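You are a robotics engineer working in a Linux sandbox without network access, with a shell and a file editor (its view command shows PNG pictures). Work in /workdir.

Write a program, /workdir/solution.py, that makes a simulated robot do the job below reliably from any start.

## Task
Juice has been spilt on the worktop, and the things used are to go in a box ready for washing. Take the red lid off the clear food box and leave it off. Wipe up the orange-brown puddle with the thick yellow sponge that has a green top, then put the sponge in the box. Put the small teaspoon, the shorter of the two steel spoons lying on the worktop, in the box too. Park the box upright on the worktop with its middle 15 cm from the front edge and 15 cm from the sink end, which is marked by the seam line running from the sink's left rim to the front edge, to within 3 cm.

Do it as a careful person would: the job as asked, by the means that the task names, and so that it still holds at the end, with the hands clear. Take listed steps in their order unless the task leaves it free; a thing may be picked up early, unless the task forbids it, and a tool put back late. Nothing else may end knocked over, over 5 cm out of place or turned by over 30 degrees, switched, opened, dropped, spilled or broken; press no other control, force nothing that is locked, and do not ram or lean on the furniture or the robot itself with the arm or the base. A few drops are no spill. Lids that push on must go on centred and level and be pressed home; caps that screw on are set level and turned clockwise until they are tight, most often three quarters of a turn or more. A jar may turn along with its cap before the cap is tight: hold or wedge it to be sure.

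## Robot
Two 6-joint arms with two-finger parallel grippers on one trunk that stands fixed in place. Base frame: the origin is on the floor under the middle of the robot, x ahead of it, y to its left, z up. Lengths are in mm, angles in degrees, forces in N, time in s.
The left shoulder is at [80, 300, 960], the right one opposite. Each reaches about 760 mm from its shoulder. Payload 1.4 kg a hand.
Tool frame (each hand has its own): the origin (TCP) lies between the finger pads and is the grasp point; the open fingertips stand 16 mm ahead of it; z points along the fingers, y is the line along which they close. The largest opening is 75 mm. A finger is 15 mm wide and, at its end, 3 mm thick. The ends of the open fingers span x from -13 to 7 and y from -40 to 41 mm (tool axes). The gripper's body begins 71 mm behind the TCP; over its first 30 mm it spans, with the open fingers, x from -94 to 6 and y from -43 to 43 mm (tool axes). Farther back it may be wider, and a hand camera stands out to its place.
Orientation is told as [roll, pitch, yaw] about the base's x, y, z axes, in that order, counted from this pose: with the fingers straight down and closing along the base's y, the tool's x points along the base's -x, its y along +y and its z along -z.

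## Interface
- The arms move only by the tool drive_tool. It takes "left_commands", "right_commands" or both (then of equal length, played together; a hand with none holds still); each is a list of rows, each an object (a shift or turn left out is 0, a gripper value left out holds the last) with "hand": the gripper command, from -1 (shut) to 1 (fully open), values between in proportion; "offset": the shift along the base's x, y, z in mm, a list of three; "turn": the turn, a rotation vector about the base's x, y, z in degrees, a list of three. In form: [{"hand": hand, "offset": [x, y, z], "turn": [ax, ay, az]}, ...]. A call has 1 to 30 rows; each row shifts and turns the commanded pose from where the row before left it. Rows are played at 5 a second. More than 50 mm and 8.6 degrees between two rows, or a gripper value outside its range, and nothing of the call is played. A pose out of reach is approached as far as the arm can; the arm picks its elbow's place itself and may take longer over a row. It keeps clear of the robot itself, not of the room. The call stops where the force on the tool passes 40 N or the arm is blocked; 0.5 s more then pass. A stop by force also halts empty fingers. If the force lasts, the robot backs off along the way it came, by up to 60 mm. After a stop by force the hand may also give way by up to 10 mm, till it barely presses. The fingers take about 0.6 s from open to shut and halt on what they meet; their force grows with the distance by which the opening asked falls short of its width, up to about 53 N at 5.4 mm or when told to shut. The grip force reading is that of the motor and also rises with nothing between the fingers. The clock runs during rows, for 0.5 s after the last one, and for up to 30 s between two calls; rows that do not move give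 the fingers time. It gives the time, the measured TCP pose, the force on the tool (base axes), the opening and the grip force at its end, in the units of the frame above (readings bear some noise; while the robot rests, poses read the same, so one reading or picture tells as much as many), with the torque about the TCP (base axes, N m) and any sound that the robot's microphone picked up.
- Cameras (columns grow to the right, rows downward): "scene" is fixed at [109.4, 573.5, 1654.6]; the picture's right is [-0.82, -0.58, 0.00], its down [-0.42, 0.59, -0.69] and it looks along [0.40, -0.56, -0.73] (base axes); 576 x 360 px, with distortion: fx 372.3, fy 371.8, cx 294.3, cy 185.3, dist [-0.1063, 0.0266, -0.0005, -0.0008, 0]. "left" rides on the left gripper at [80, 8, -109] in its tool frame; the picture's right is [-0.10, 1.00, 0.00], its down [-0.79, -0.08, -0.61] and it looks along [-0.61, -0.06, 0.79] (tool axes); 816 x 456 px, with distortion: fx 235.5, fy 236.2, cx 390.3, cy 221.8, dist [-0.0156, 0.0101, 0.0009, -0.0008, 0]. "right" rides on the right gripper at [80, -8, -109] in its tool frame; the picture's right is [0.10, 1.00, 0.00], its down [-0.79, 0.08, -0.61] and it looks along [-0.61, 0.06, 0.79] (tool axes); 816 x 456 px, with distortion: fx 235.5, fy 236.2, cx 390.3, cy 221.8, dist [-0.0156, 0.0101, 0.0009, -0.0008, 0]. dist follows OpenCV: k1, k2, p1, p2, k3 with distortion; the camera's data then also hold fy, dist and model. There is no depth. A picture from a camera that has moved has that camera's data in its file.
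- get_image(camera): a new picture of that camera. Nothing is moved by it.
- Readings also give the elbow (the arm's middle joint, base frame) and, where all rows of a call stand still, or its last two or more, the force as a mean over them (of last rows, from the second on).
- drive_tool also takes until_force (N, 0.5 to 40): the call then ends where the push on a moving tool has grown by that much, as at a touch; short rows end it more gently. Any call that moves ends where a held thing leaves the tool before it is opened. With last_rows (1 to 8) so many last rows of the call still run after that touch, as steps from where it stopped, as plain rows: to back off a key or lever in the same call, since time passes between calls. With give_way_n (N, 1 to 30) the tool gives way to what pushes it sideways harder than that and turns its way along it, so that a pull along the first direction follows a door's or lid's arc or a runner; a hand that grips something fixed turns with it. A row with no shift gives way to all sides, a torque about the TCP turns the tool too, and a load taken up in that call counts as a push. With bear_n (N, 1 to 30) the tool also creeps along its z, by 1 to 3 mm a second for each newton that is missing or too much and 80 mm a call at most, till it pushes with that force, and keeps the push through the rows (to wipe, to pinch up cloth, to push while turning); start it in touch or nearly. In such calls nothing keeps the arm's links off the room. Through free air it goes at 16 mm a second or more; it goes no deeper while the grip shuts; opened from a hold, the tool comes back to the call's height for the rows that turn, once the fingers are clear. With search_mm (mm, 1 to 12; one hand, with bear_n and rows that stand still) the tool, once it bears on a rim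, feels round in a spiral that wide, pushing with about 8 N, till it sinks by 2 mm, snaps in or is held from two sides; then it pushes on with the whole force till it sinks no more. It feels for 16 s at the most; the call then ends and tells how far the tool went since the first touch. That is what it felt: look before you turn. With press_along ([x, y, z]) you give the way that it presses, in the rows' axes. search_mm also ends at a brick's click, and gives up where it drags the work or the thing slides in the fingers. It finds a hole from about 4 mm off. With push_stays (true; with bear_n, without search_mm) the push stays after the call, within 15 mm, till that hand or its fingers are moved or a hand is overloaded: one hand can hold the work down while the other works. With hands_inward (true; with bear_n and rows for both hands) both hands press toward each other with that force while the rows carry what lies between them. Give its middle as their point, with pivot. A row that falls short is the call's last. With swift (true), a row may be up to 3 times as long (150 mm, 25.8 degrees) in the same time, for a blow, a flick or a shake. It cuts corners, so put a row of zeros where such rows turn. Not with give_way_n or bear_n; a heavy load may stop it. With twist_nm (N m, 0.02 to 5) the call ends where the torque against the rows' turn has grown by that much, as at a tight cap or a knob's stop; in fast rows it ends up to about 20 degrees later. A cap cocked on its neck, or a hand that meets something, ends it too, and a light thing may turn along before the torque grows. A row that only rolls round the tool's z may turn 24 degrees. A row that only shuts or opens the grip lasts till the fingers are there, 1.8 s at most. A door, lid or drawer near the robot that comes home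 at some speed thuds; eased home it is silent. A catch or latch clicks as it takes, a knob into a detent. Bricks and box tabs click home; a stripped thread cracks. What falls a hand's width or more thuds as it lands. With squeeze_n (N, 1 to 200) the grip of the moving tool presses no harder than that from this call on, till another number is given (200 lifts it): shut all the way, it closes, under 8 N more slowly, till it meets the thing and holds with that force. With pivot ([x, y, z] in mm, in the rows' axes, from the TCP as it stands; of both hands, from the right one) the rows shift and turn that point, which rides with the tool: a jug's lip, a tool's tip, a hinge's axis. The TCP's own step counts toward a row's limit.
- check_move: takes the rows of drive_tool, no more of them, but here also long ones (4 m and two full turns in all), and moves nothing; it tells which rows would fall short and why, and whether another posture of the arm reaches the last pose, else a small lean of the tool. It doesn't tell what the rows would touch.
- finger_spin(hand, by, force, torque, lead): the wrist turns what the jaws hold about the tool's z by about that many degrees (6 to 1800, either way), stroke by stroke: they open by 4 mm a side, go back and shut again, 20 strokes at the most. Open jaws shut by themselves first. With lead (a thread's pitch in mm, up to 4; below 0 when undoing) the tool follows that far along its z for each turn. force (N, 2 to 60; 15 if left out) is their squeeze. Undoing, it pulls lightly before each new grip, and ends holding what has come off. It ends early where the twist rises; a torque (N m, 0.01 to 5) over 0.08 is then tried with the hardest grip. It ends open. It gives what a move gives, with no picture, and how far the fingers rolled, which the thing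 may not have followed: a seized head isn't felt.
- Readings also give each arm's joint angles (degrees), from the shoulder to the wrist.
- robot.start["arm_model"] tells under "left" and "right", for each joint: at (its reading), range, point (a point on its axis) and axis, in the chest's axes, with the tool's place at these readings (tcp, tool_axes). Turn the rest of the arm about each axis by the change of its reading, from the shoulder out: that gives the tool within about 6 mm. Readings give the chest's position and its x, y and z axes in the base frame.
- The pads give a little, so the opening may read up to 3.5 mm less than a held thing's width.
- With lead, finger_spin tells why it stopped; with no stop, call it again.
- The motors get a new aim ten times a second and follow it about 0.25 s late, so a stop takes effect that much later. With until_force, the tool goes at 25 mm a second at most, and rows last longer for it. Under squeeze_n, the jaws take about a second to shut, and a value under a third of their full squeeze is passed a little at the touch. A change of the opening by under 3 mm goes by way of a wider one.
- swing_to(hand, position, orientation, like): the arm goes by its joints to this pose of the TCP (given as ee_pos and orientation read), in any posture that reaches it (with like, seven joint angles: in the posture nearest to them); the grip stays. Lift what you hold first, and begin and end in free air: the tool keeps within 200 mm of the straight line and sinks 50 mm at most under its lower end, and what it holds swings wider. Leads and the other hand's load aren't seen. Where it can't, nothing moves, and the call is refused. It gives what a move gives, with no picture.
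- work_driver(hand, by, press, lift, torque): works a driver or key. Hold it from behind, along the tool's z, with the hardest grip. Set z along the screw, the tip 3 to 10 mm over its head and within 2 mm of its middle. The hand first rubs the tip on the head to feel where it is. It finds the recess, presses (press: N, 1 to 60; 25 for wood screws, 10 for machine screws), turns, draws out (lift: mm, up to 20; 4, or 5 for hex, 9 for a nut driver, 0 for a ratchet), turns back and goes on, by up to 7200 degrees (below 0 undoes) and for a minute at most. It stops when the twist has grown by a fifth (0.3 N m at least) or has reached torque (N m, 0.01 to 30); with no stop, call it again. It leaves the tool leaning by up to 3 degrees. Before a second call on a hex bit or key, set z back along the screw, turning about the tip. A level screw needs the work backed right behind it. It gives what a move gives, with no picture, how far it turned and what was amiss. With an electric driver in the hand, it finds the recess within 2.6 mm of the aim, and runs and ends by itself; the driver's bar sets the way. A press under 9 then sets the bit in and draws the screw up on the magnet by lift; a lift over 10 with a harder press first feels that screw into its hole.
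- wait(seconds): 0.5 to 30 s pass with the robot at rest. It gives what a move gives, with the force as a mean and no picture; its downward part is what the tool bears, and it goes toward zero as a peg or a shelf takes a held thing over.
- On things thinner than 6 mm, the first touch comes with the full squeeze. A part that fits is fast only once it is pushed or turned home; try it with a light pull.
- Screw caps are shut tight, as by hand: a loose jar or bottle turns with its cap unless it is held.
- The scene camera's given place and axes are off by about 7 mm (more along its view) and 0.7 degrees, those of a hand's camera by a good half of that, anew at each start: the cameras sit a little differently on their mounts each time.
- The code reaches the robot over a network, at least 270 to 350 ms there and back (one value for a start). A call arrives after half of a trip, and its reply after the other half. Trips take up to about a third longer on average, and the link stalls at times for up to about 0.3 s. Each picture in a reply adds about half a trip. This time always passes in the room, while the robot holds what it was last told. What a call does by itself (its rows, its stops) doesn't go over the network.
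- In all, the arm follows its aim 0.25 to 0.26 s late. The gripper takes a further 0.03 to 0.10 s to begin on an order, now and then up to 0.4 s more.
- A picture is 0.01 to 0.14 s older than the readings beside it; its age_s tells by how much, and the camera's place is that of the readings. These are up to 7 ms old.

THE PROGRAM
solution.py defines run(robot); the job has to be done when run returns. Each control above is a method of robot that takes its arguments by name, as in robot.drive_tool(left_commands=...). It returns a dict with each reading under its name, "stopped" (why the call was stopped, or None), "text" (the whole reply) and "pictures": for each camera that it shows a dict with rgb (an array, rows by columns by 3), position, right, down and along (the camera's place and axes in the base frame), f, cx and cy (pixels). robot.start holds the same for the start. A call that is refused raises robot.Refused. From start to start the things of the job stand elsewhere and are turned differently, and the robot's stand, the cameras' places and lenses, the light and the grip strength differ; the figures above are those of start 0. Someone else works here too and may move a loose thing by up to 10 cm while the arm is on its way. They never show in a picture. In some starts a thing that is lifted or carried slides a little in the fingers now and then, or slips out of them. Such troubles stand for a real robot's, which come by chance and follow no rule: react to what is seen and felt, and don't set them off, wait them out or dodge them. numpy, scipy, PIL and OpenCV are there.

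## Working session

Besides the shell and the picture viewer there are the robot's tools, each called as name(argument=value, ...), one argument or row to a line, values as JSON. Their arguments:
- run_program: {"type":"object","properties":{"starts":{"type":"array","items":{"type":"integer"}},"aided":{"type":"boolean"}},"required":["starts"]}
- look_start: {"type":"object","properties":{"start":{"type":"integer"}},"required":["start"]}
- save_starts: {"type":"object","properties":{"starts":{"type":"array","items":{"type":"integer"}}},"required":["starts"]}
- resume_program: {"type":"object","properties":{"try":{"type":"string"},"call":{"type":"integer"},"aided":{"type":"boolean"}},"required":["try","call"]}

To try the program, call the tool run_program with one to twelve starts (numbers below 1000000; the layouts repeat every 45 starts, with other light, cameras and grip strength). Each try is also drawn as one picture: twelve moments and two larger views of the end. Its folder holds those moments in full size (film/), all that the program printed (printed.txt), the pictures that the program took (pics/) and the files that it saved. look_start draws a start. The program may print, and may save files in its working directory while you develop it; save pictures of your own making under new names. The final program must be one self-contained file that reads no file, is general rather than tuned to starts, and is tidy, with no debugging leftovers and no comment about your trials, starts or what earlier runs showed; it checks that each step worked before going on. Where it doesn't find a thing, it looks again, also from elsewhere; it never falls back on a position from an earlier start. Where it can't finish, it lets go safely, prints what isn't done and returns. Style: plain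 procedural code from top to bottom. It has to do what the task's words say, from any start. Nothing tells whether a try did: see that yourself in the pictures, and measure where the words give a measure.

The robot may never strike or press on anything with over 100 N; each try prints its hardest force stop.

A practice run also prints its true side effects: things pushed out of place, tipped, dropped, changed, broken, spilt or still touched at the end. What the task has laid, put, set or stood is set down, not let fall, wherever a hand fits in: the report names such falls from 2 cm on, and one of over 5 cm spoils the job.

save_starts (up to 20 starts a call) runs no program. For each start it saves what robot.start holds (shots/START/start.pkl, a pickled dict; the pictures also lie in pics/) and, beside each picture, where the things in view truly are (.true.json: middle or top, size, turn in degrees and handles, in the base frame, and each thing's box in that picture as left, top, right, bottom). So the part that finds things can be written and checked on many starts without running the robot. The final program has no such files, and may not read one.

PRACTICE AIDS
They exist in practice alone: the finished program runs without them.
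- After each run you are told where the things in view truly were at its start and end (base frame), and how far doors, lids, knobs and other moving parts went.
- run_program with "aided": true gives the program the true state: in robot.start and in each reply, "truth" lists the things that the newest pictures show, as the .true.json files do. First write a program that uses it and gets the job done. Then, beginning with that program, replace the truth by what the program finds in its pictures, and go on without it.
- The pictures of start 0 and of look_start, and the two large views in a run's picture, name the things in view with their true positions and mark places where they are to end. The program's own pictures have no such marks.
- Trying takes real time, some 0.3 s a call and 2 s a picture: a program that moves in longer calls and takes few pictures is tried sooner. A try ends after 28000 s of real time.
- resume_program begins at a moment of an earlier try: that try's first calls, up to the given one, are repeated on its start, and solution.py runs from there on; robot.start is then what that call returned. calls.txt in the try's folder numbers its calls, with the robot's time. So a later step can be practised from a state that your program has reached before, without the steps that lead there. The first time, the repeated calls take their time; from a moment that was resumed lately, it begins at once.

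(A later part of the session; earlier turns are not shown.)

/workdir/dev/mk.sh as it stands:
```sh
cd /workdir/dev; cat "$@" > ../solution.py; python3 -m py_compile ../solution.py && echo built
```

View /workdir/v/a.png

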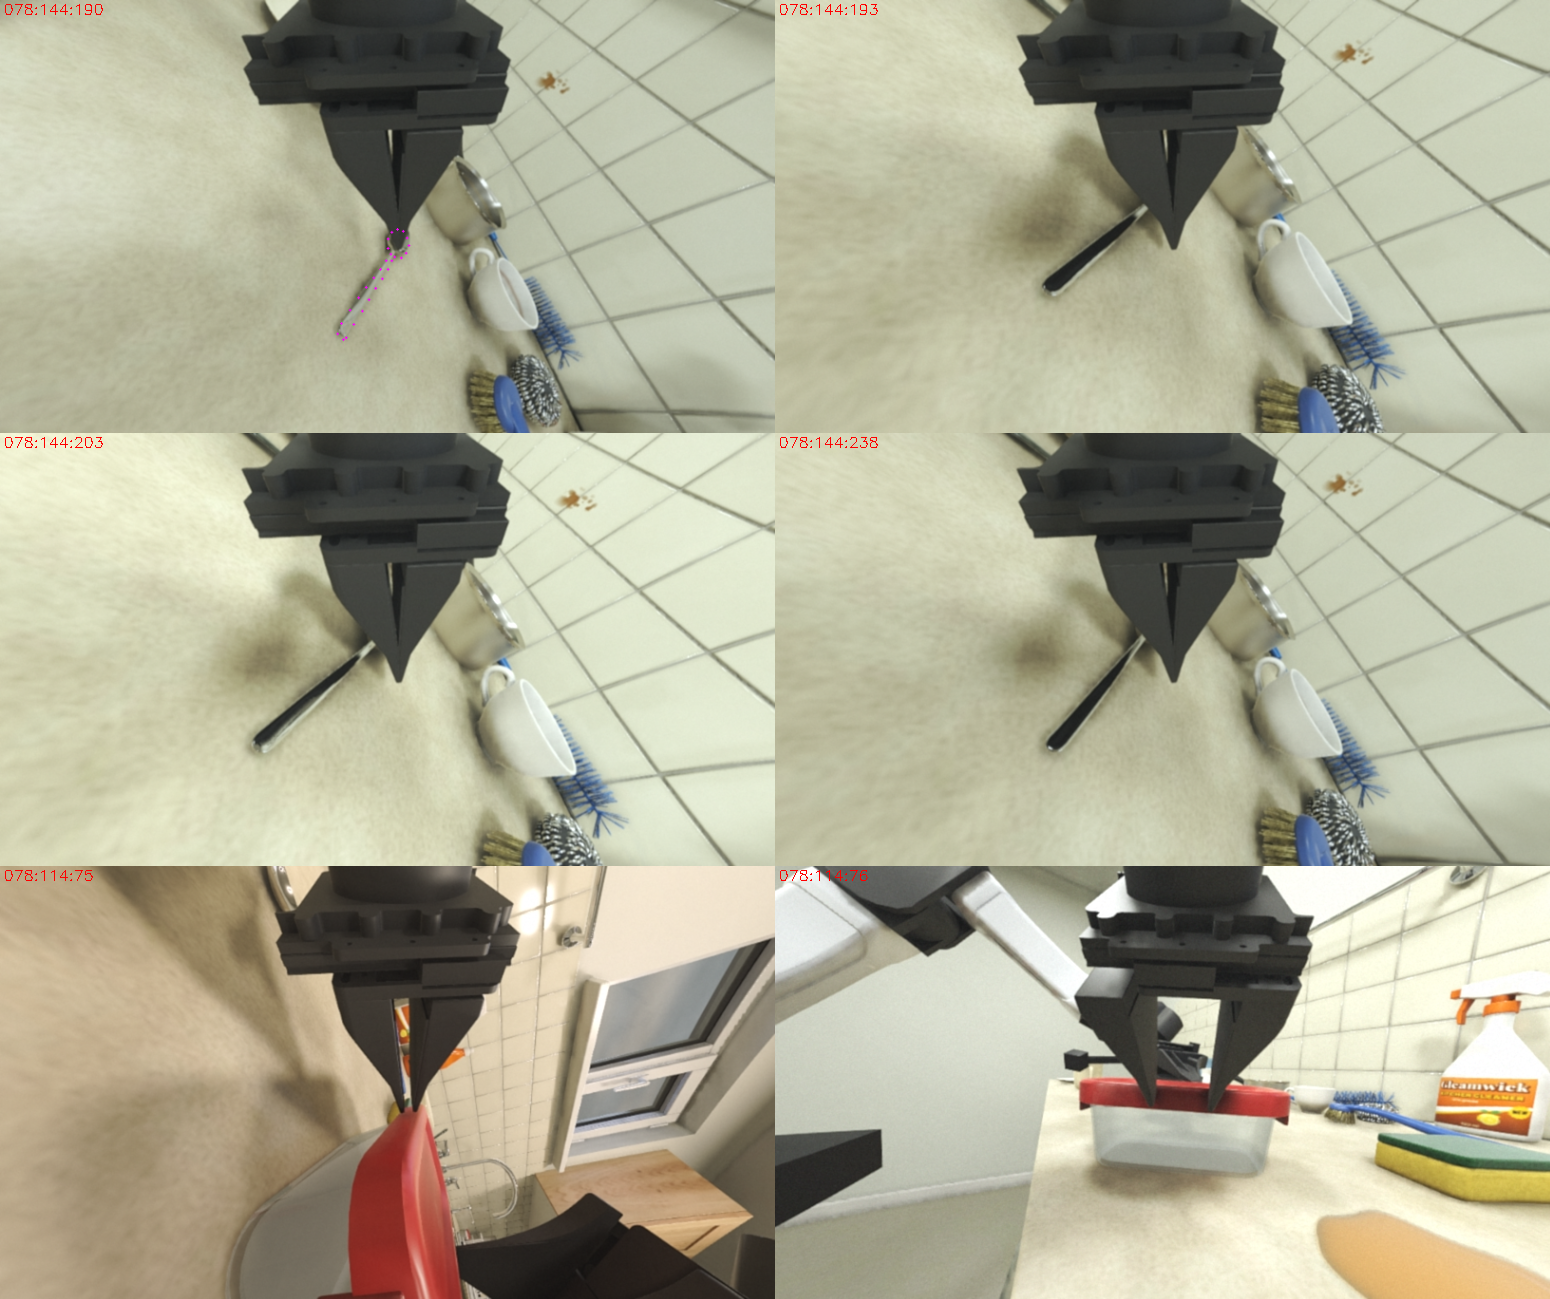

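```bash
cd /workdir/src; wc -l *.py mk.sh; cat mk.sh; cat a_arm.py
```

```text
   249 a_arm.py
   295 b_pic.py
   267 c_see.py
   568 d_job.py
     8 ed.py
    16 lib.py
    19 sh.py
    15 sm.py
    18 sp.py
    10 t1.py
     5 t10.py
     7 t11.py
    11 t12.py
    11 t13.py
    16 t14.py
    20 t15.py
    11 t16.py
     9 t17.py
    21 t18.py
     6 t19.py
    10 t2.py
     8 t20.py
    10 t21.py
    16 t22.py
    19 t23.py
    14 t24.py
     6 t25.py
    20 t26.py
    44 t27.py
    12 t28.py
    11 t29.py
     9 t3.py
    18 t30.py
     9 t31.py
    18 t32.py
    15 t33.py
    10 t34.py
    16 t35.py
    10 t36.py
     8 t37.py
     5 t38.py
    17 t39.py
    17 t4.py
    27 t40.py
    21 t41.py
    44 t42.py
     9 t43.py
    10 t5.py
    10 t6.py
    11 t7.py
    23 t8.py
    18 t9.py
    73 z_dbg.py
     1 mk.sh
  2151 total
cd /workdir/src; cat a_arm.py b_pic.py c_see.py d_job.py "$@" > ../solution.py; python3 -m py_compile ../solution.py && echo built
"""Open the food box, wipe up the juice, put the sponge and the teaspoon in the box and park it.

The arms are soft and their readings are a little off, so each hand is guided by its own camera.
A thing's place is a pair (middle, axes); its x axis runs along its long side.
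"""
import re

import cv2
import numpy as np
from scipy.ndimage import map_coordinates
from scipy.optimize import least_squares
from scipy.spatial.transform import Rotation

TOP = 900.0
CLEAR = TOP + 130
UP = np.array([0.0, 0.0, 1.0])
STATE = {"aim": {}, "lens": {}, "mount": {}, "twist": {}, "held": {}, "sounds": []}


# ---------------------------------------------------------------- geometry

def turn(axis, degrees):
    return Rotation.from_rotvec(np.asarray(axis, float) * degrees, degrees=True).as_matrix()


def heading(degrees):
    return np.array([np.cos(np.radians(degrees)), np.sin(np.radians(degrees)), 0.0])


def yaw_of(axes):
    return np.degrees(np.arctan2(axes[1, 0], axes[0, 0]))


def slant(axes):
    return np.degrees(np.arccos(min(abs(axes[2, 2]), 1.0)))


def half_turn(degrees):
    """The same line's angle between -90 and 90 degrees."""
    return (degrees + 90) % 180 - 90


def apart(a, b):
    return np.hypot(*(np.asarray(a)[:2] - np.asarray(b)[:2]))


def upright(place):
    return place[0], turn(UP, yaw_of(place[1]))


def holding(place, hold, offset=(0, 0, 0)):
    """The hand's pose for a hold that is given in a thing's own axes."""
    return place[0] + place[1] @ np.add(hold[0], offset), place[1] @ hold[1]


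# ---------------------------------------------------------------- the arms

DOWN_POSE = np.diag([-1.0, 1.0, -1.0])
BASE = {"left": np.array([60.0, 300.0, 960.0]), "right": np.array([60.0, -300.0, 960.0])}
WRIST = np.array([-44.0, 0.0, -166.5])
SHOULDER, UPPER_ARM, FOREARM, WRIST_LINK, ELBOW_BEND = 20.0, 264.0, 252.2, 74.0, 13.8
STRETCH = 515.0
LOWEST, HIGHEST = np.array([-140, -80, 21, -86, -85, -116]), np.array([140, 116, 172, 86, 85, 116])
STICTION = np.array([0.18, 0.62, 0.5, 0.3, 0.37, 0.32])
STIFFNESS = np.array([80.0, 80.0, 80.0, 11.0, 11.0, 11.0])


def hand_axes(azimuth, tilt, roll=0.0):
    """Fingers tilted from straight down toward the azimuth; with no roll the camera is underneath."""
    return turn(UP, azimuth) @ turn([0, 1, 0], -tilt) @ DOWN_POSE @ turn(UP, roll)


def bearing(side, p):
    x, y = np.asarray(p)[:2] - BASE[side][:2]
    return np.degrees(np.arctan2(y, x))


def inverse(side, p, axes):
    """The joint angles for a pose; beyond its reach, the hand stays short at the same height."""
    wrist = np.asarray(p) + axes @ WRIST - BASE[side]
    azimuth = np.degrees(np.arctan2(wrist[1], wrist[0]))
    out, along = heading(azimuth), axes[:, 2]
    yaw = np.degrees(np.arcsin(np.clip(along @ np.cross(UP, out), -1, 1)))
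    pitch = np.arctan2(along @ out, along[2]) % (2 * np.pi)
    h = wrist[2] - WRIST_LINK * np.cos(pitch)
    r = min(wrist @ out - SHOULDER - WRIST_LINK * np.sin(pitch), np.sqrt(max(STRETCH ** 2 - h * h, 0)))
    bend = np.arccos(np.clip((r * r + h * h - UPPER_ARM ** 2 - FOREARM ** 2) / (2 * UPPER_ARM * FOREARM), -1, 1))
    lift = np.degrees(np.arctan2(r, h) - np.arctan2(FOREARM * np.sin(bend), UPPER_ARM + FOREARM * np.cos(bend)))
    elbow = np.degrees(bend) + ELBOW_BEND
    x0 = out * np.cos(pitch) - UP * np.sin(pitch)
    roll = np.degrees(np.arctan2(axes[:, 0] @ np.cross(along, x0), axes[:, 0] @ x0))
    return np.array([azimuth, lift, elbow, np.degrees(pitch) - lift - elbow, yaw, roll])


def forward(side, q):
    out = heading(q[0])
    lift, fore, pitch, yaw, roll = np.radians([q[1], q[1] + q[2] - ELBOW_BEND, q[1] + q[2] + q[3], q[4], q[5]])
    links, angles = np.array([UPPER_ARM, FOREARM, WRIST_LINK]), np.array([lift, fore, pitch])
    wrist = BASE[side] + out * (SHOULDER + links @ np.sin(angles)) + UP * (links @ np.cos(angles))
    along = np.cos(yaw) * (out * np.sin(pitch) + UP * np.cos(pitch)) + np.cross(UP, out) * np.sin(yaw)
    x0 = out * np.cos(pitch) - UP * np.sin(pitch)
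    x = x0 * np.cos(roll) + np.cross(along, x0) * np.sin(roll)
    axes = np.column_stack([x, np.cross(along, x), along])
    return wrist - axes @ WRIST, axes


def read_pose(side):
    axes = Rotation.from_euler("xyz", STATE["reply"][side + "_orientation"], degrees=True).as_matrix() @ DOWN_POSE
    return np.array(STATE["reply"][side + "_ee_pos"], float), axes


def pose(side):
    """The hand's pose, with the twist that its camera has shown between reading and room."""
    p, axes = read_pose(side)
    return p, STATE["twist"][side] @ axes


def solve(side, p, axes):
    return inverse(side, p, STATE["twist"][side].T @ axes)


def reachable(side, p, axes, bend=14):
    q = solve(side, p, axes)
    return np.all(q > LOWEST + [2, 2, bend, 2, 2, 2]) and np.all(q < HIGHEST - 2)


def joints(side):
    return inverse(side, *read_pose(side))


def opening(side):
    return STATE["reply"][side + "_opening"]


def squeezing(side):
    return STATE["reply"][side + "_gripper_force"] > 2


def play(rows, **options):
    """Play rows of one hand or of both; a stop leaves the motors aiming at where the arms stand."""
    for first in range(0, max(map(len, rows.values())), 30):
        commands = {side + "_commands": rows[side][first:first + 30] for side in rows}
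        reply = STATE["reply"] = STATE["robot"].drive_tool(**commands, **options)
        STATE["sounds"] += re.findall(r"\w+", " ".join(re.findall(r"^heard(.*)", reply["text"], re.M)))
        if reply["stopped"]:
            STATE["aim"].update({side: joints(side) for side in BASE})
            return False
    return True


def rows_between(side, start, end, count):
    poses = [forward(side, q) for q in np.linspace(start, end, count + 1)]
    return [{"offset": (p1 - p0).tolist(), "turn": Rotation.from_matrix(r1 @ r0.T).as_rotvec(degrees=True).tolist()}
            for (p0, r0), (p1, r1) in zip(poses, poses[1:])]


def sinks(side, q):
    """Whether the joints' limits would leave the hand well below the pose that is meant."""
    return forward(side, q)[0][2] - forward(side, np.clip(q, LOWEST, HIGHEST))[0][2] > 25


def steer(paths, step, width=None):
    """Take the motors' aim of each hand through its list of joint angles, by about step mm a row."""
    if any(sinks(side, q) for side in paths for q in paths[side]):
        return False
    rows = {side: [] for side in paths}
    for targets in zip(*paths.values()):
        legs = {side: (STATE["aim"][side], np.clip(q, LOWEST, HIGHEST)) for side, q in zip(paths, targets)}
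        pace = max(max(np.linalg.norm(row["offset"]) / step, np.linalg.norm(row["turn"]) / min(7.5, step / 2))
                   for side in legs for row in rows_between(side, *legs[side], 12))
        for side in legs:
            rows[side] += rows_between(side, *legs[side], int(12 * pace) + 1)
            STATE["aim"][side] = legs[side][1]
    if width is not None:
        for side in rows:
            rows[side][0]["hand"] = width / 37.5 - 1
    return play(rows)


def loaded(side, q, force):
    """The aim at which the soft arm, standing at q, pushes with this force."""
    levers = np.array([forward(side, q + d)[0] - forward(side, q)[0] for d in 0.01 * np.eye(6)]) / np.radians(10)
    return q + np.degrees(levers @ np.asarray(force, float) / STIFFNESS)


def aims(side, poses, force=(0, 0, 0)):
    """Joint aims that lead through the poses, each beyond its pose by the friction of the joints."""
    last, targets = joints(side), []
    lead = np.clip(STATE["aim"][side] - loaded(side, last, force), -STICTION, STICTION)
    for p, axes in poses:
        goal = solve(side, p, axes)
        lead = np.where(np.abs(goal - last) > 0.08, np.sign(goal - last) * STICTION, lead)
        targets.append(loaded(side, goal, force) + lead)
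        last = goal
    return targets


def trace(side, poses, step=14.0, force=(0, 0, 0), width=None):
    """Go through the poses; a stop for a lost load is passed over while the fingers still press on it."""
    for attempt in range(3):
        if steer({side: aims(side, poses, force)}, step, width):
            return True
        if "left the tool" not in STATE["reply"]["text"] or opening(side) < 2.5 or not squeezing(side):
            break
        poses = poses[np.argmin([np.linalg.norm(p - pose(side)[0]) for p, _ in poses]):]
    return False


def push(side, q, force):
    return steer({side: [loaded(side, q, force)]}, 15.0)


def move(side, p, axes, step=35.0, tries=1, width=None):
    """Go to a pose in free air, and learn from where the arm comes to rest."""
    for attempt in range(tries):
        if attempt and np.linalg.norm(pose(side)[0] - p) < 1.5:
            break
        if not trace(side, [(p, axes)], step, width=width):
            return False
        STATE["aim"][side] = joints(side) + np.clip(STATE["aim"][side] - joints(side), -1.1 * STICTION, 1.1 * STICTION)
    return True


def eased(side, p, axes):
    """The pose with the fingers tilted outward by as much as brings it within reach."""
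    tilted = [turn(np.cross(UP, heading(bearing(side, p))), -lean) @ axes for lean in range(0, 31, 5)]
    return p, next((hand for hand in tilted if reachable(side, p, hand)), axes)


def travel(side, p, axes, width=None, height=CLEAR):
    """Go to a pose by way of a height at which the hand clears what stands on the worktop."""
    here, hand = pose(side)
    if here[2] < height - 15 and not move(side, *eased(side, np.r_[here[:2], height], hand)):
        return False
    if p[2] < height - 15 and not trace(side, [eased(side, np.r_[p[:2], height], axes)], 45.0, width=width):
        return False
    return move(side, *eased(side, p, axes), 45.0, width=width)


def rest(side):
    azimuth = 18 if side == "left" else -12
    travel(side, BASE[side] + 350 * heading(azimuth) + 130 * UP, hand_axes(azimuth, 28))


def grip(side, width, squeeze=200):
    for attempt in range(3):
        if play({side: [{"hand": width / 37.5 - 1}, {}]}, squeeze_n=squeeze):
            break
    return opening(side)
```

```bash
cd /workdir/src; sed -n 1,420p d_job.py
```

```text
# ---------------------------------------------------------------- handling things

def close_in(side, place, track, hold, offsets, width):
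    """Bring the open hand to a hold by stages, looking at each; gives the thing's place, or None if it has gone."""
    for number, offset in enumerate(offsets):
        p, axes = holding(place, hold, offset)
        if not (move(side, p, axes, 20, 2, width) if number else travel(side, p, axes, width)):
            return None
        seen = track(look(side), place)
        if seen is None or apart(seen[0], place[0]) > (18 if number else 45):
            return None
        place = seen
    return place


def take_hold(side, place, hold, squeeze=200, width=0):
    if move(side, *holding(place, hold), 10, 2):
        STATE["held"][side] = pose(side)
        grip(side, width, squeeze)
    return side in STATE["held"]


def release(side, width):
    grip(side, width)
    STATE["held"].pop(side, None)


def put_back(side, width):
    """Set what the hand holds down where it was taken from, and open the fingers."""
    if side in STATE["held"] and squeezing(side):
        p, axes = STATE["held"][side]
        if apart(pose(side)[0], p) > 30:
            travel(side, p + 40 * UP, axes)
        move(side, p, axes, 10)
    release(side, width)


def back_off(side, shift):
    p, axes = pose(side)
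    move(side, p + shift, axes, 18)


def way_between(start, goal):
    """Places on the way from one upright place to another, all at the first one's height."""
    shift, swing = (goal[0] - start[0]) * [1, 1, 0], yaw_of(goal[1]) - yaw_of(start[1])
    return [(start[0] + share * shift, turn(UP, share * swing) @ start[1]) for share in (0.25, 0.5, 0.75, 1)]


def lens_clear(p, axes):
    """Whether the camera under a hand at this pose keeps off the box and the lid."""
    lens = p + axes @ LENS
    for (centre, own), top in ((STATE["box"], TOP + 60), (STATE["lid"], TOP + 25)):
        gap = np.maximum(np.abs((lens - centre) @ own)[:2] - [84, 47], 0)
        if np.hypot(*gap) < 30 and lens[2] - 30 < top:
            return False
    return True


def fingertip(side, p, most):
    """The hold that sets the shut fingers' tip on a point, from a hand tilted as little as the reach allows."""
    for tilt in range(45, most + 1, 5):
        axes = hand_axes(bearing(side, p), tilt, 90 if side == "right" else -90)
        if reachable(side, p - 15 * axes[:, 2], axes):
            break
    return p - 15 * axes[:, 2], axes


def drag(side, place, track, spot, most, shift, swing):
    """Press a fingertip lightly on a spot of a thing, and shift and turn the thing with it."""
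    p, axes = fingertip(side, place[0] + place[1] @ spot, most)
    hold = place[1].T @ (p - place[0]), place[1].T @ axes
    out = place[1].T @ heading(bearing(side, p))
    place = close_in(side, place, track, hold, (place[1].T @ UP * 70 - 40 * out, place[1].T @ UP * 22), 0)
    if place:
        tip, axes = place[0] + place[1] @ spot, holding(place, hold)[1]
        stroke = [(tip + shift * s, turn(UP, swing * s) @ axes) for s in np.linspace(0, 1, 5)]
        stroke = [(p - 15 * axes[:, 2], axes) for p, axes in stroke]
        if trace(side, stroke[:1], 10, -2 * UP):
            trace(side, stroke[1:], 10, -2 * UP)
        trace(side, [(pose(side)[0] + 30 * UP, pose(side)[1])])


# ---------------------------------------------------------------- the lid

LID_PINCH = {edge: (np.array([-28.0, edge * 51, 0]), hand_axes(-edge * 37, 84, -90 * edge)) for edge in (1, -1)}
LID_SQUEEZE = {"left": (np.array([0, 63, 0.0]), hand_axes(-40, 75, -90)), "right": (np.array([0, -62, 6.0]), hand_axes(90, 50))}
LID_CARRY = (np.array([-40, -49, 2.0]), hand_axes(37, 80, 90))
LID_LAY = (np.array([-40, -49, 18.0]), hand_axes(37, 70, 90))
ROLL = 76


def roll_wrist(lid):
    """Bring the left hand over the lid with its camera underneath, halfway between the two sideways holds."""
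    travel("left", lid[0] + lid[1] @ [-63, -20, 125], hand_axes(yaw_of(lid[1]) + 30, 55))


def pinch_lid(lid, hold, squeeze=200, track=track_lid):
    """Pinch a long edge of the lid with the left hand; gives the lid's place if that worked."""
    edge = np.sign(hold[0][1])
    p, axes = holding(upright(lid), hold, (-35, edge * 70, 60))
    if pose("left")[1][2, 1] * axes[2, 1] < -0.5:
        roll_wrist(upright(lid))
    if not travel("left", p, turn(np.cross(UP, axes[:, 2]), 19) @ axes, 54):
        return None
    lid = track(look("left"), lid)
    for away, rise in ((40, 8), (22, 0)):
        if lid is None or not move("left", *holding(upright(lid), hold, (-away / 2, edge * away, rise)), 30, 2):
            return None
        seen = track(look("left"), lid)
        lid = seen if seen and apart(seen[0], lid[0]) < 22 else None
    if lid and take_hold("left", upright(lid), hold, squeeze) and 12 < opening("left") < 24:
        return upright(lid)
    return None


def leave_lid(lid, edge):
    release("left", 50)
    back_off("left", lid[1] @ [-18, edge * 32, 4])


def rolled(lid, angle):
    """The lid's place when the box is tipped to its left over its bottom edge, which slides back half the way."""
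    axes = lid[1] @ turn([1, 0, 0], -angle)
    return lid[0] + (lid[1] - axes) @ [0, 36, -59] * [0.5, 0.5, 1], axes


def peel_lid(lid):
    """With the box tipped over, hold it down with the right hand while the left one pulls the lid's upper edge off."""
    tipped, yaw = rolled(lid, ROLL), yaw_of(lid[1])
    away, axes = heading(yaw + 90), hand_axes(yaw + 95, 48, 90)
    hold = np.array([0, -40, -38]) - 15 * tipped[1].T @ axes[:, 2], tipped[1].T @ axes
    offsets = [tipped[1].T @ (rise * UP - back * away) for back, rise in ((50, 70), (5, 35), (0, 14))]
    tipped = close_in("right", tipped, track_tipped_lid, hold, offsets, 0)
    STATE["sounds"].clear()
    if tipped:
        pressing, (p, hand) = solve("right", holding(tipped, hold)[0], axes), pose("left")
        sag = np.linalg.norm(forward("right", loaded("right", pressing, -16 * UP))[0] - forward("right", pressing)[0])
        start, pulling = joints("left"), solve("left", p, turn(heading(yaw), -8) @ hand)
        if push("right", pressing, -16 * min(1.0, 113 / sag) * UP):
            for force in (4, 7, 9, 11, 13, 15):
                if not push("left", pulling, force * away) or "pop" in STATE["sounds"]:
                    break
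        push("left", start, 0 * UP)
        push("right", pressing, 3 * UP)
    back_off("right", 60 * UP - 60 * away)
    rest("right")


def pop_lid(lid):
    """Snap the lid loose and leave it lying on the upright box; gives its place if that worked."""
    lid = pinch_lid(lid, LID_PINCH[-1])
    if lid is None:
        return None
    STATE["sounds"].clear()
    if trace("left", [holding(rolled(lid, angle), LID_PINCH[-1]) for angle in (10, 20, 30, 40, 50, 60, 68, ROLL)]):
        peel_lid(lid)
    trace("left", [holding(rolled(lid, angle), LID_PINCH[-1]) for angle in (68, 60, 50, 40, 30, 20, 9)], 12)
    leave_lid(lid, -1)
    return lid if "pop" in STATE["sounds"] and "snap" not in STATE["sounds"] else None


def shift_lid(lid):
    """A pinch would catch the box's lip, so lift the loose lid between both hands and lay it askew on the rim."""
    roll_wrist(lid)
    poses = {}
    for side, sign, width, track in (("left", 1, 6, track_lid), ("right", -1, 36, track_lid_edge)):
        lid = close_in(side, upright(lid), track, LID_SQUEEZE[side], ((0, sign * 50, 50), (0, sign * 25, 5)), width)
        if lid is None:
            return None
        move(side, *holding(upright(lid), LID_SQUEEZE[side], (0, sign * 6, 0)), 15, 2)
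        poses[side] = holding(upright(lid), LID_SQUEEZE[side])
    along, across = upright(lid)[1].T[:2]
    inward = {"left": -across, "right": across}
    for force, shifts in ((5, [2 * UP]), (5, [15 * UP, 32 * UP, 32 * UP - 55 * along, 10 * UP - 55 * along]), (0, [10 * UP - 55 * along])):
        steer({side: aims(side, [(p + shift, axes) for shift in shifts], force * inward[side]) for side, (p, axes) in poses.items()}, 8)
    for side in BASE:
        back_off(side, 5 * UP - 30 * inward[side])
    back_off("right", 50 * UP - 40 * across)
    return lid[0] - 55 * along + 3 * UP, upright(lid)[1]


def lay_lid_aside(lid, room):
    """Carry the loose lid to the free place; one that leans on the box is pinched higher up."""
    shift = np.array([25.0 * (lid[1][2, 0] > 0.2), 0, 0])
    rise = lid[1][2] @ (LID_CARRY[0] + shift) * (slant(lid[1]) > 17) * UP
    if pinch_lid(lid, (LID_CARRY[0] + shift + rise, LID_CARRY[1]), 8, track_askew_lid) is None:
        return
    p, axes = pose("left")
    move("left", p + 45 * UP, axes, 10)
    grip("left", 0)
    end, hand = holding(room, LID_LAY, shift)
    way = [(p + 85 * UP, axes), (p + [15, 170, 85], axes), (np.r_[end[:2], TOP + 105], turn(np.cross(UP, hand[:, 2]), -8) @ hand)]
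    if trace("left", way, 30) and opening("left") > 8:
        for z in (TOP + 85, TOP + 60):
            move("left", np.r_[end[:2], z], hand, 12)
        grip("left", 0, 3)
        release("left", 26)
        trace("left", [(end, hand), (end - [30, 25, 0], hand)], 8)


def draw_lid_aside(lid, goal):
    """Drag a lid that has fallen on the worktop out of the way of the work."""
    shift = (goal - lid[0]) * [1, 1, 0]
    drag("left", lid, track_lid, 15 * shift @ lid[1] / np.linalg.norm(shift), 60, shift, np.clip(-yaw_of(lid[1]), -30, 30))


def slide_shut_box(lid, goal):
    lid = pinch_lid(lid, LID_PINCH[1])
    if lid:
        trace("left", [holding(place, LID_PINCH[1]) for place in way_between(lid, goal)])
        leave_lid(goal, 1)
        return np.r_[goal[0][:2], lid[0][2]], goal[1]
    return None


def take_lid_off(puddle):
    corner = STATE["corner"]
    room = find("room for the lid", "left", see_room_for_lid, corner + [105, 770, 0])
    bench = np.array([max(492, corner[0] + 107), puddle[1][:, 1].max() + 102, TOP + 59]), turn(UP, -32)
    spot, loose, STATE["box"] = bench[0] + [60, 0, 0], False, (bench[0] - 29 * UP, bench[1])
    for attempt in range(9):
        if "left" in STATE["held"]:
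            release("left", 50)
        rest("right")
        lid = STATE["lid"] = find("lid", "left", see_lid, spot)
        spot, lying = lid[0], lid[0][2] < TOP + 36 and slant(lid[1]) < 17
        if spot[1] > bench[0][1] + (150 if lying else 300):
            return
        if slant(lid[1]) > 45:
            raise RuntimeError("the box lies on its side")
        if lying:
            spot = np.array([corner[0] + 95, bench[0][1] + 185, TOP])
            draw_lid_aside(lid, spot)
            continue
        if not loose and slant(lid[1]) < 17:
            if apart(lid[0], bench[0]) > 30 or abs(yaw_of(lid[1]) + 31) > 8:
                lid, spot = slide_shut_box(upright(lid), bench), bench[0]
            lid = lid and pop_lid(upright(lid))
            if lid is None:
                continue
            loose, STATE["box"] = True, (lid[0] - 29 * UP, lid[1])
        if not askew(lid):
            lid = shift_lid(upright(lid))
            rest("right")
        if lid:
            lay_lid_aside(lid, room)
            spot = pose("left")[0] + [60, 60, 0]
    raise RuntimeError("the lid did not come off")


# ---------------------------------------------------------------- the box

def find_box(side, width=75):
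    centre, axes = find("box", side, see_box, STATE["box"][0], width)
    STATE["box"] = centre, turn(UP, half_turn(yaw_of(axes)))
    return STATE["box"]


def slide_box(side, box, goal):
    """Pinch the middle of a long wall and slide the box, barely lifted, to a new place."""
    for tilt in (28, 33, 38, 43):
        hold = np.array([0, 41 if side == "left" else -41, 28.0]), hand_axes(0, tilt)
        if all(reachable(side, *holding(place, hold, (0, 0, 30))) for place in (box, goal)):
            break
    box = close_in(side, box, track_box, hold, ((-35, 0, 80), (-8, 0, 38)), 40)
    if box and take_hold(side, box, hold, 15) and opening(side) > 2.5:
        way = way_between(box, goal)
        if trace(side, [holding(place, hold, (0, 0, 2)) for place in way]):
            trace(side, [holding(way[-1], hold, (0, 0, -1))], 8)
        STATE["box"] = pose(side)[0] - pose(side)[1] @ hold[1].T @ hold[0], way[-1][1]
    release(side, 30)
    back_off(side, 45 * UP)


def put_box(side, goal, within):
    for attempt in range(5):
        box = find_box(side)
        if apart(box[0], goal[0]) < within and abs(yaw_of(box[1]) - yaw_of(goal[1])) < 12:
            return box
        slide_box(side, box, goal)
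    raise RuntimeError("the box could not be moved")


def loading_place(y):
    """A place for the box by the front edge, turned so that both hands can reach along it."""
    centre = np.array([max(STATE["corner"][0] + 105, 440), y, TOP + 30])
    return centre, turn(UP, 0.7 * bearing("right", centre) + 0.3 * bearing("left", centre))


def park_box():
    rest("left")
    for attempt in range(5):
        box = find_box("right")
        goal = STATE["corner"] + [150, 150, 30]
        if apart(box[0], goal) < 40:
            cam = peer("right", goal - [30, 70, 0], 280)
            corner, seen = see_marks(cam), track_box(cam, box)
            if corner is not None and seen:
                goal = box[0] + corner + [150, 150, 0] - seen[0]
            if apart(box[0], goal) < (10 if attempt < 3 else 20):
                return
        slide_box("right", box, (goal, turn(UP, 10)))
    raise RuntimeError("the box did not come to its place")


# ---------------------------------------------------------------- the sponge

SPONGE_TILT = 42


def aligned(side, place):
    """The same place with its x axis pointing away from the arm."""
    azimuth = bearing(side, place[0])
    return place[0], turn(UP, azimuth + half_turn(yaw_of(place[1]) - azimuth))


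def has_sponge():
    return "right" in STATE["held"] and squeezing("right")


def topple_sponge(sponge):
    """Push a standing sponge over onto its yellow side."""
    way = -sponge[1][:, 2] * [1, 1, 0] / np.hypot(*sponge[1][:2, 2])
    height = np.max(SPONGE @ sponge[1][2]) * UP * 0.55
    stroke = [fingertip("right", sponge[0] + height + way * d, 70) for d in (-50, 30)]
    if travel("right", *stroke[0], 0):
        trace("right", stroke[1:], 8)


def sponge_hold(sponge):
    """A hold across the sponge's width that is within easy reach, if there is one."""
    inward = np.sign(bearing("right", sponge[0]) - yaw_of(sponge[1]))
    for back, skew in ((0, 0), (-8, 0), (0, 6), (-8, 6), (0, 12), (-8, 12)):
        hold = np.array([back, 0, 10.0]), hand_axes(inward * skew, SPONGE_TILT)
        if reachable("right", *holding(sponge, hold, (-12, 0, 30)), 24) and lens_clear(*holding(sponge, hold)):
            return hold
    return None


def draw_sponge(sponge):
    """Drag the sponge toward the arm and clear of the sink's rim; drawn by its near end it turns lengthwise, and tips if drawn far."""
    azimuth = bearing("right", sponge[0])
    off = yaw_of(sponge[1]) - azimuth
    skew = np.sin(np.radians(off))
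    touch = np.array([-26 * abs(skew), -12 * skew, 13])
    length = max(25 + 40 * abs(skew), min(apart(sponge[0], BASE["right"]) - 560, 160 - 150 * abs(skew)))
    shift = -length * heading(azimuth)
    shift[1] = max(shift[1], STATE["corner"][1] + 68 - (sponge[0] + sponge[1] @ touch)[1])
    drag("right", sponge, track_sponge, touch, 75, shift, -np.clip(off, -30, 30))
    return sponge[0] + shift


def take_sponge(spot):
    """Pick the sponge up; one that lies far off or crosswise is first drawn nearer, unless it sticks."""
    drawn_at = np.zeros(3)
    for attempt in range(9):
        put_back("right", 75)
        sponge = find("sponge", "right", see_sponge, spot)
        spot = sponge[0]
        if slant(sponge[1]) > 25:
            topple_sponge(sponge)
            continue
        sponge = aligned("right", sponge)
        hold, off = sponge_hold(sponge), yaw_of(sponge[1]) - bearing("right", spot)
        if hold is None or (abs(off) > 45 and apart(spot, drawn_at) > 10):
            drawn_at, spot = spot, draw_sponge(sponge)
            continue
        sponge = close_in("right", sponge, track_sponge, hold, ((-35, 0, 65), (-12, 0, 30)), 75)
        if sponge and move("right", *holding(sponge, hold, (-4, 0, 26)), 10, 2) and take_hold("right", sponge, hold, width=28):
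            back_off("right", 50 * UP)
            if has_sponge() and sits_level(look("right")):
                return hold
    raise RuntimeError("the sponge could not be picked up")


def wipe(points):
    """Rub the sponge over the points in overlapping strokes."""
    yaw = yaw_of(STATE["box"][1]) / 2
    local = points @ turn(UP, yaw)
    (x0, y0, _), (x1, y1, _) = local.min(0), local.max(0)
    inset = min(10, (y1 - y0) / 2)
    lanes = np.linspace(y0 + inset, y1 - inset, 1 + int(np.ceil((y1 - y0 - 2 * inset) / 28)))
    ends = [x1 + 18, x0 - 18]
    path = [turn(UP, yaw) @ [x, y, STATE["held"]["right"][0][2]] for k, y in enumerate(lanes) for x in ends[::(-1) ** k]]
    axes = hand_axes(yaw, SPONGE_TILT)
    if travel("right", path[0] + 40 * UP, axes, height=TOP + 110):
        for p in path:
            if has_sponge():
                trace("right", [(np.r_[(pose("right")[0] + p)[:2] / 2, p[2]], axes), (p, axes)], 14, -3 * UP)
    trace("right", [(pose("right")[0] + 35 * UP, axes)])


def wipe_puddle(puddle):
    """Wipe until no juice is seen; gives the hold by which the sponge is still held."""
    spot, unwiped = puddle[0] + [160, -30, 0], [puddle[1]]
    for attempt in range(9):
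        if not has_sponge():
            hold = take_sponge(spot)
        cam = peer("right", puddle[0], 230, width=None)
        juice = see_juice(cam, puddle[0], 90, 8) or unwiped
        if not (has_sponge() and sits_level(cam)):
            put_back("right", 75)
        elif juice:
            wipe(np.vstack(juice))
            unwiped = []
        else:
            return hold
        spot = pose("right")[0]
    raise RuntimeError("some juice is left")


def open_in_box(box, hold):
    """Lower the sponge and open the fingers by stages, easing them off the box's walls before each rise."""
    for rise in range(0, 43, 7):
        trace("right", [holding(box, hold, (0, 0, rise))], 8)
        if grip("right", grip("right", min(43 + 1.5 * rise, 66)) - 4) > 59:
            break
    STATE["held"].pop("right")
```

```bash
cd /workdir/src; sed -n 420,570p d_job.py; cat z_dbg.py
```

```text
    STATE["held"].pop("right")
    back_off("right", 40 * UP)


def load_sponge(hold):
    spot = pose("right")[0]
    for attempt in range(5):
        if not has_sponge():
            hold = take_sponge(spot)
        inside = np.array([hold[0][0], 0, 22.0]), hold[1]
        box = close_in("right", find_box("right", None), track_box, inside, ((-35, 0, 75), (-15, 0, 48)), None)
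        if box and has_sponge():
            open_in_box(box, inside)
        spot = pose("right")[0]
        if not has_sponge():
            box = find_box("right")
            if see_load(look("right"), box)[0] > 2000:
                return
    raise RuntimeError("the sponge did not go into the box")


# ---------------------------------------------------------------- the teaspoon

def has_spoon():
    return "left" in STATE["held"] and opening("left") > 0.6


def spoon_hold(spoon):
    """A hold across the handle; shutting fingers turn the spoon their way, so the hand stands askew to spare the arm's reach."""
    off, holds = half_turn(yaw_of(spoon[1]) - bearing("left", spoon[0])), []
    for skew in range(-45, 46, 5):
        for tilt in (33, 38, 43):
            hold = np.array([-5, 0, 18.0]), hand_axes(bearing("left", spoon[0]) + off + skew - yaw_of(spoon[1]), tilt)
            above = holding(spoon, hold, (0, 0, 25))
            if abs(off + skew) <= 60 and reachable("left", *above, 20) and lens_clear(*holding(spoon, hold)):
                holds.append((100 - abs(skew) - 0.3 * tilt - 1.5 * max(56 - solve("left", *above)[2], 0), hold))
    return best_of(holds, 0)


def touch_down(spoon, hold):
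    """Set the open fingers on the worktop astride the teaspoon; if they meet it early, the spoon lies nearer to the camera."""
    sight = pose("left")[0] + pose("left")[1] @ LENS - spoon[0]
    for attempt in range(2):
        if not move("left", *holding(spoon, hold, 8 * UP), 10, 2):
            return False
        trace("left", [holding(spoon, hold)], 6, -1.5 * UP)
        early = pose("left")[0][2] - holding(spoon, hold)[0][2]
        if early < 13:
            return True
        spoon = spoon[0] + sight * early / sight[2], spoon[1]
    return False


def take_spoon(spot):
    """Pick the teaspoon up; gives how far beyond its middle it is held, and the hand's tilt when it lies level."""
    for attempt in range(8):
        release("left", 75)
        spoon = find("teaspoon", "left", see_spoon, spot)
        spot, hold = spoon[0], spoon_hold(spoon)
        if hold is None:
            out = heading(bearing("left", spot))
            shift = -out * np.clip(apart(spot, BASE["left"]) - 545, 55, 140)
            lengthwise, crosswise, _ = out @ spoon[1]
            touch = (out * (12 + 12 * abs(crosswise)) - 5 * np.cross(UP, out)) @ spoon[1] + [5 - 35 * lengthwise, 0, 2]
            drag("left", spoon, track_spoon, touch, 60, shift, 0)
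            spot = spot + shift
            continue
        back = hold[1][:, 2] * [1, 1, 0]
        spoon = close_in("left", spoon, track_spoon, hold, (70 * UP - 50 * back, 28 * UP - 10 * back), 50)
        if spoon is None or not touch_down(spoon, hold):
            continue
        p, axes = STATE["held"]["left"] = pose("left")
        grip("left", 0, 20)
        trace("left", [(p + 40 * UP, axes)])
        if has_spoon():
            return hold[0][0] * np.sign(hold[1][0, 2]), slant(axes)
    raise RuntimeError("the teaspoon could not be picked up")


def dipped(grasp, angle, x, z):
    """The hold that has the teaspoon's near end at x and z in the box, and its far end raised."""
    return np.array([x, 0, z]) + turn([0, 1, 0], -angle) @ [62 + grasp[0], 0, 5], hand_axes(0, grasp[1] + angle)


def load_spoon():
    """Dip the teaspoon's near end into the box and draw it against the wall, so that the far end clears the rim."""
    spot = STATE["corner"] + [290, 490, 0]
    for attempt in range(5):
        if not has_spoon():
            grasp = take_spoon(spot)
        box = close_in("left", find_box("left", None), track_box, dipped(grasp, 18, -48, 17), ((-75, 0, 60), (-60, 0, 35)), None)
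        if box and has_spoon():
            move("left", *holding(box, dipped(grasp, 18, -48, 45)), 20, 2)
            stages = ((18, -48, 17), (18, -66, 15), (18, -88, 15), (6, -87, 16))
            trace("left", [holding(box, dipped(grasp, *stage)) for stage in stages], 6)
            release("left", 16)
            back_off("left", 60 * UP)
        if not has_spoon():
            box = find_box("left")
            if see_load(look("left"), box)[1] > 300:
                return
    raise RuntimeError("the teaspoon did not go into the box")


# ---------------------------------------------------------------- the job

def wake_up(robot):
    STATE.update(robot=robot, reply=robot.start)
    STATE["twist"]["scene"] = np.eye(3)
    for side in BASE:
        STATE["twist"][side], STATE["aim"][side] = np.eye(3), joints(side)
        cam, (p, axes) = camera(robot.start["pictures"][side]), read_pose(side)
        STATE["lens"][side], STATE["mount"][side] = (cam["t"] - p) @ axes, mount_error(cam, p, axes)
    for side in BASE:
        p, axes = pose(side)
        if p[2] < CLEAR - 30:
            move(side, np.r_[p[:2], CLEAR - 10], turn(np.cross(UP, heading(joints(side)[0])), -10) @ axes)


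def let_go():
    for side in list(STATE["held"]):
        put_back(side, min(75, opening(side) + 40))
    for side in BASE:
        rest(side)


def run(robot):
    to_do = ["take the lid off", "wipe up the puddle", "put the sponge in the box", "put the teaspoon in the box", "park the box"]
    try:
        wake_up(robot)
        STATE["corner"] = find("seam", "right", see_marks, np.array([400.0, -230.0]))
        puddle = find("puddle", "right", see_puddle, STATE["corner"] + [170, 170, 0])
        take_lid_off(puddle)
        to_do.pop(0)
        put_box("left", loading_place(puddle[1][:, 1].max() + 110), 20)
        rest("left")
        hold = wipe_puddle(puddle)
        to_do.pop(0)
        load_sponge(hold)
        to_do.pop(0)
        rest("right")
        load_spoon()
        to_do.pop(0)
        park_box()
        to_do.pop(0)
    except (RuntimeError, robot.Refused) as trouble:
        print("Stopped:", trouble)
        print("Not done:", "; ".join(to_do))
    let_go()


import pickle, os, copy, time
np.set_printoptions(precision=1, suppress=True, linewidth=220)
_N = [0, 0]
def _fmt(v):
    if isinstance(v, dict): return 'cam' if 'K' in v else str(list(v))
    if callable(v): return v.__name__
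    if isinstance(v, tuple) and len(v) == 2 and getattr(v[1], 'shape', 0) == (3, 3):
        return '(%s y%.0f s%.0f)' % (np.round(v[0]).astype(int).tolist(), yaw_of(v[1]), slant(v[1]))
    if isinstance(v, np.ndarray): return str(np.round(v, 0).astype(int).tolist()) if v.size <= 4 else 'arr%s' % (v.shape,)
    if isinstance(v, (tuple, list)): return '[' + ','.join(_fmt(x) for x in v[:4]) + ']'
    if isinstance(v, float): return '%.2f' % v
    return str(v)
def _log(text):
    with open('log.txt', 'a') as f: f.write('%3d %5.0f %s%s\n' % (_N[0], STATE['reply']['time'] if 'reply' in STATE else 0, '  ' * _N[1], text))
def _wrap(name, enter):
    f = globals()[name]
    def g(*a, **k):
        if enter:
            _log('> %s(%s)' % (name, ', '.join(_fmt(x) for x in a))); _N[1] += 1
            pickle.dump(({k: v for k, v in STATE.items() if k not in ('robot', 'reply')}, [x for x in a if not callable(x)]), open('st_%03d_%s.pkl' % (_N[0], name), 'wb'))
        try: r = f(*a, **k)
        finally: _N[1] -= enter
        if name == 'fit_box' and k == {} and a[2] not in (8,) and not STATE.get('dbgfit'): return r
        if name == 'fit_box': STATE['dbgfit'] = a[2] == 8
        if not enter or r is not None: _log('%s -> %s' % (name, _fmt(r)))
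        return r
    g.__name__ = name; globals()[name] = g
for _n in 'take_lid_off draw_lid_aside pinch_lid pop_lid slide_shut_box peel_lid shift_lid lay_lid_aside put_box slide_box park_box take_sponge topple_sponge drag wipe wipe_puddle load_sponge take_spoon load_spoon let_go'.split():
    if _n in globals(): _wrap(_n, 1)
for _n in 'see_marks see_puddle see_juice see_lid track_lid track_tipped_lid see_sponge track_sponge see_box track_box fit_box see_spoon track_spoon see_room_for_lid see_load spoon_hold sits_level'.split():
    if _n in globals(): _wrap(_n, 0)
_best_of, _play, _look, _grip, _camera = best_of, play, look, grip, camera
def best_of(fits, least):
    fits = list(fits)
    if fits and least not in (0.9, 0.85, 0): _log('      score %.2f' % max(f[0] for f in fits))
    return _best_of(fits, least)
def play(rows, **options):
    aim = {s: STATE['aim'][s].copy() for s in rows}; ok = _play(rows, **options)
    with open('joints.txt', 'a') as f:
        for s in rows: f.write('%d %s rows %d aim %s q %s read %s p %s F %s\n' % (_N[0], s, len(rows[s]), aim[s], joints(s), np.array(STATE['reply'][s + '_joint angles']), _fmt(pose(s)[0]), _fmt(np.array(STATE['reply'][s + '_force']))))
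    for l in STATE['reply']['text'].split('\n'):
        if l.startswith(('heard', 'stopped')): _log('!! %s %s' % (list(rows), l[:170]))
    return ok
def grip(side, width, squeeze=200):
    r = _grip(side, width, squeeze); _log('grip %s %s -> %.1f f%.1f at %s' % (side, width, r, STATE['reply'][side + '_gripper_force'], _fmt(pose(side)[0]))); return r
def look(name):
    n0 = _N[0]; cam = _look(name); cam['n'] = _N[0] - n0
    if cam['n'] > 1: _log('swinging %d' % cam['n'])
    T = {t['name']: t for t in _LAST[0].get('truth', [])}
    pickle.dump(dict(pic=_PICS[0], R=cam['R'], t=cam['t'], name=name, truth=T, corner=STATE.get('corner'), box=STATE.get('box')), open('cam_%03d.pkl' % _N[0], 'wb'))
    _log('look %s %s  %s' % (name, _fmt(pose(name)[0]) if name != 'scene' else '', ' '.join('%s%s y%s t%s' % (n[:5], [int(x) for x in T[n]['centre']], T[n].get('yaw', ''), T[n].get('tilt', '')) for n in ('lid', 'food box', 'sponge', 'teaspoon') if n in T)))
    return cam
_LAST = [None]; _PICS = [0]
class _Counted:
    def __init__(self, robot): self.r = robot; self.start = robot.start; self.Refused = robot.Refused
    def __getattr__(self, name):
        def call(**k):
            _N[0] += 1; _PICS[0] += name == 'get_image'; _LAST[0] = getattr(self.r, name)(**k); return _LAST[0]
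        return call
_run = run
def run(robot):
    _run(_Counted(robot))
def restore(robot, path):
    state, args = pickle.load(open(path, 'rb')); STATE.update(state); STATE.update(robot=_Counted(robot), reply=robot.start); _N[0] = int(os.path.basename(path).split('_')[1]); return args

_steer = steer
def steer(paths, step, width=None):
    r = _steer(paths, step, width)
    if len(paths) == 2 and not STATE.get('dbgsq'):
        keep = dict(STATE['twist']); look('left'); look('right'); STATE['twist'].update(keep); STATE['dbgsq'] = 1; _log('SQUEEZED')
    return r
```

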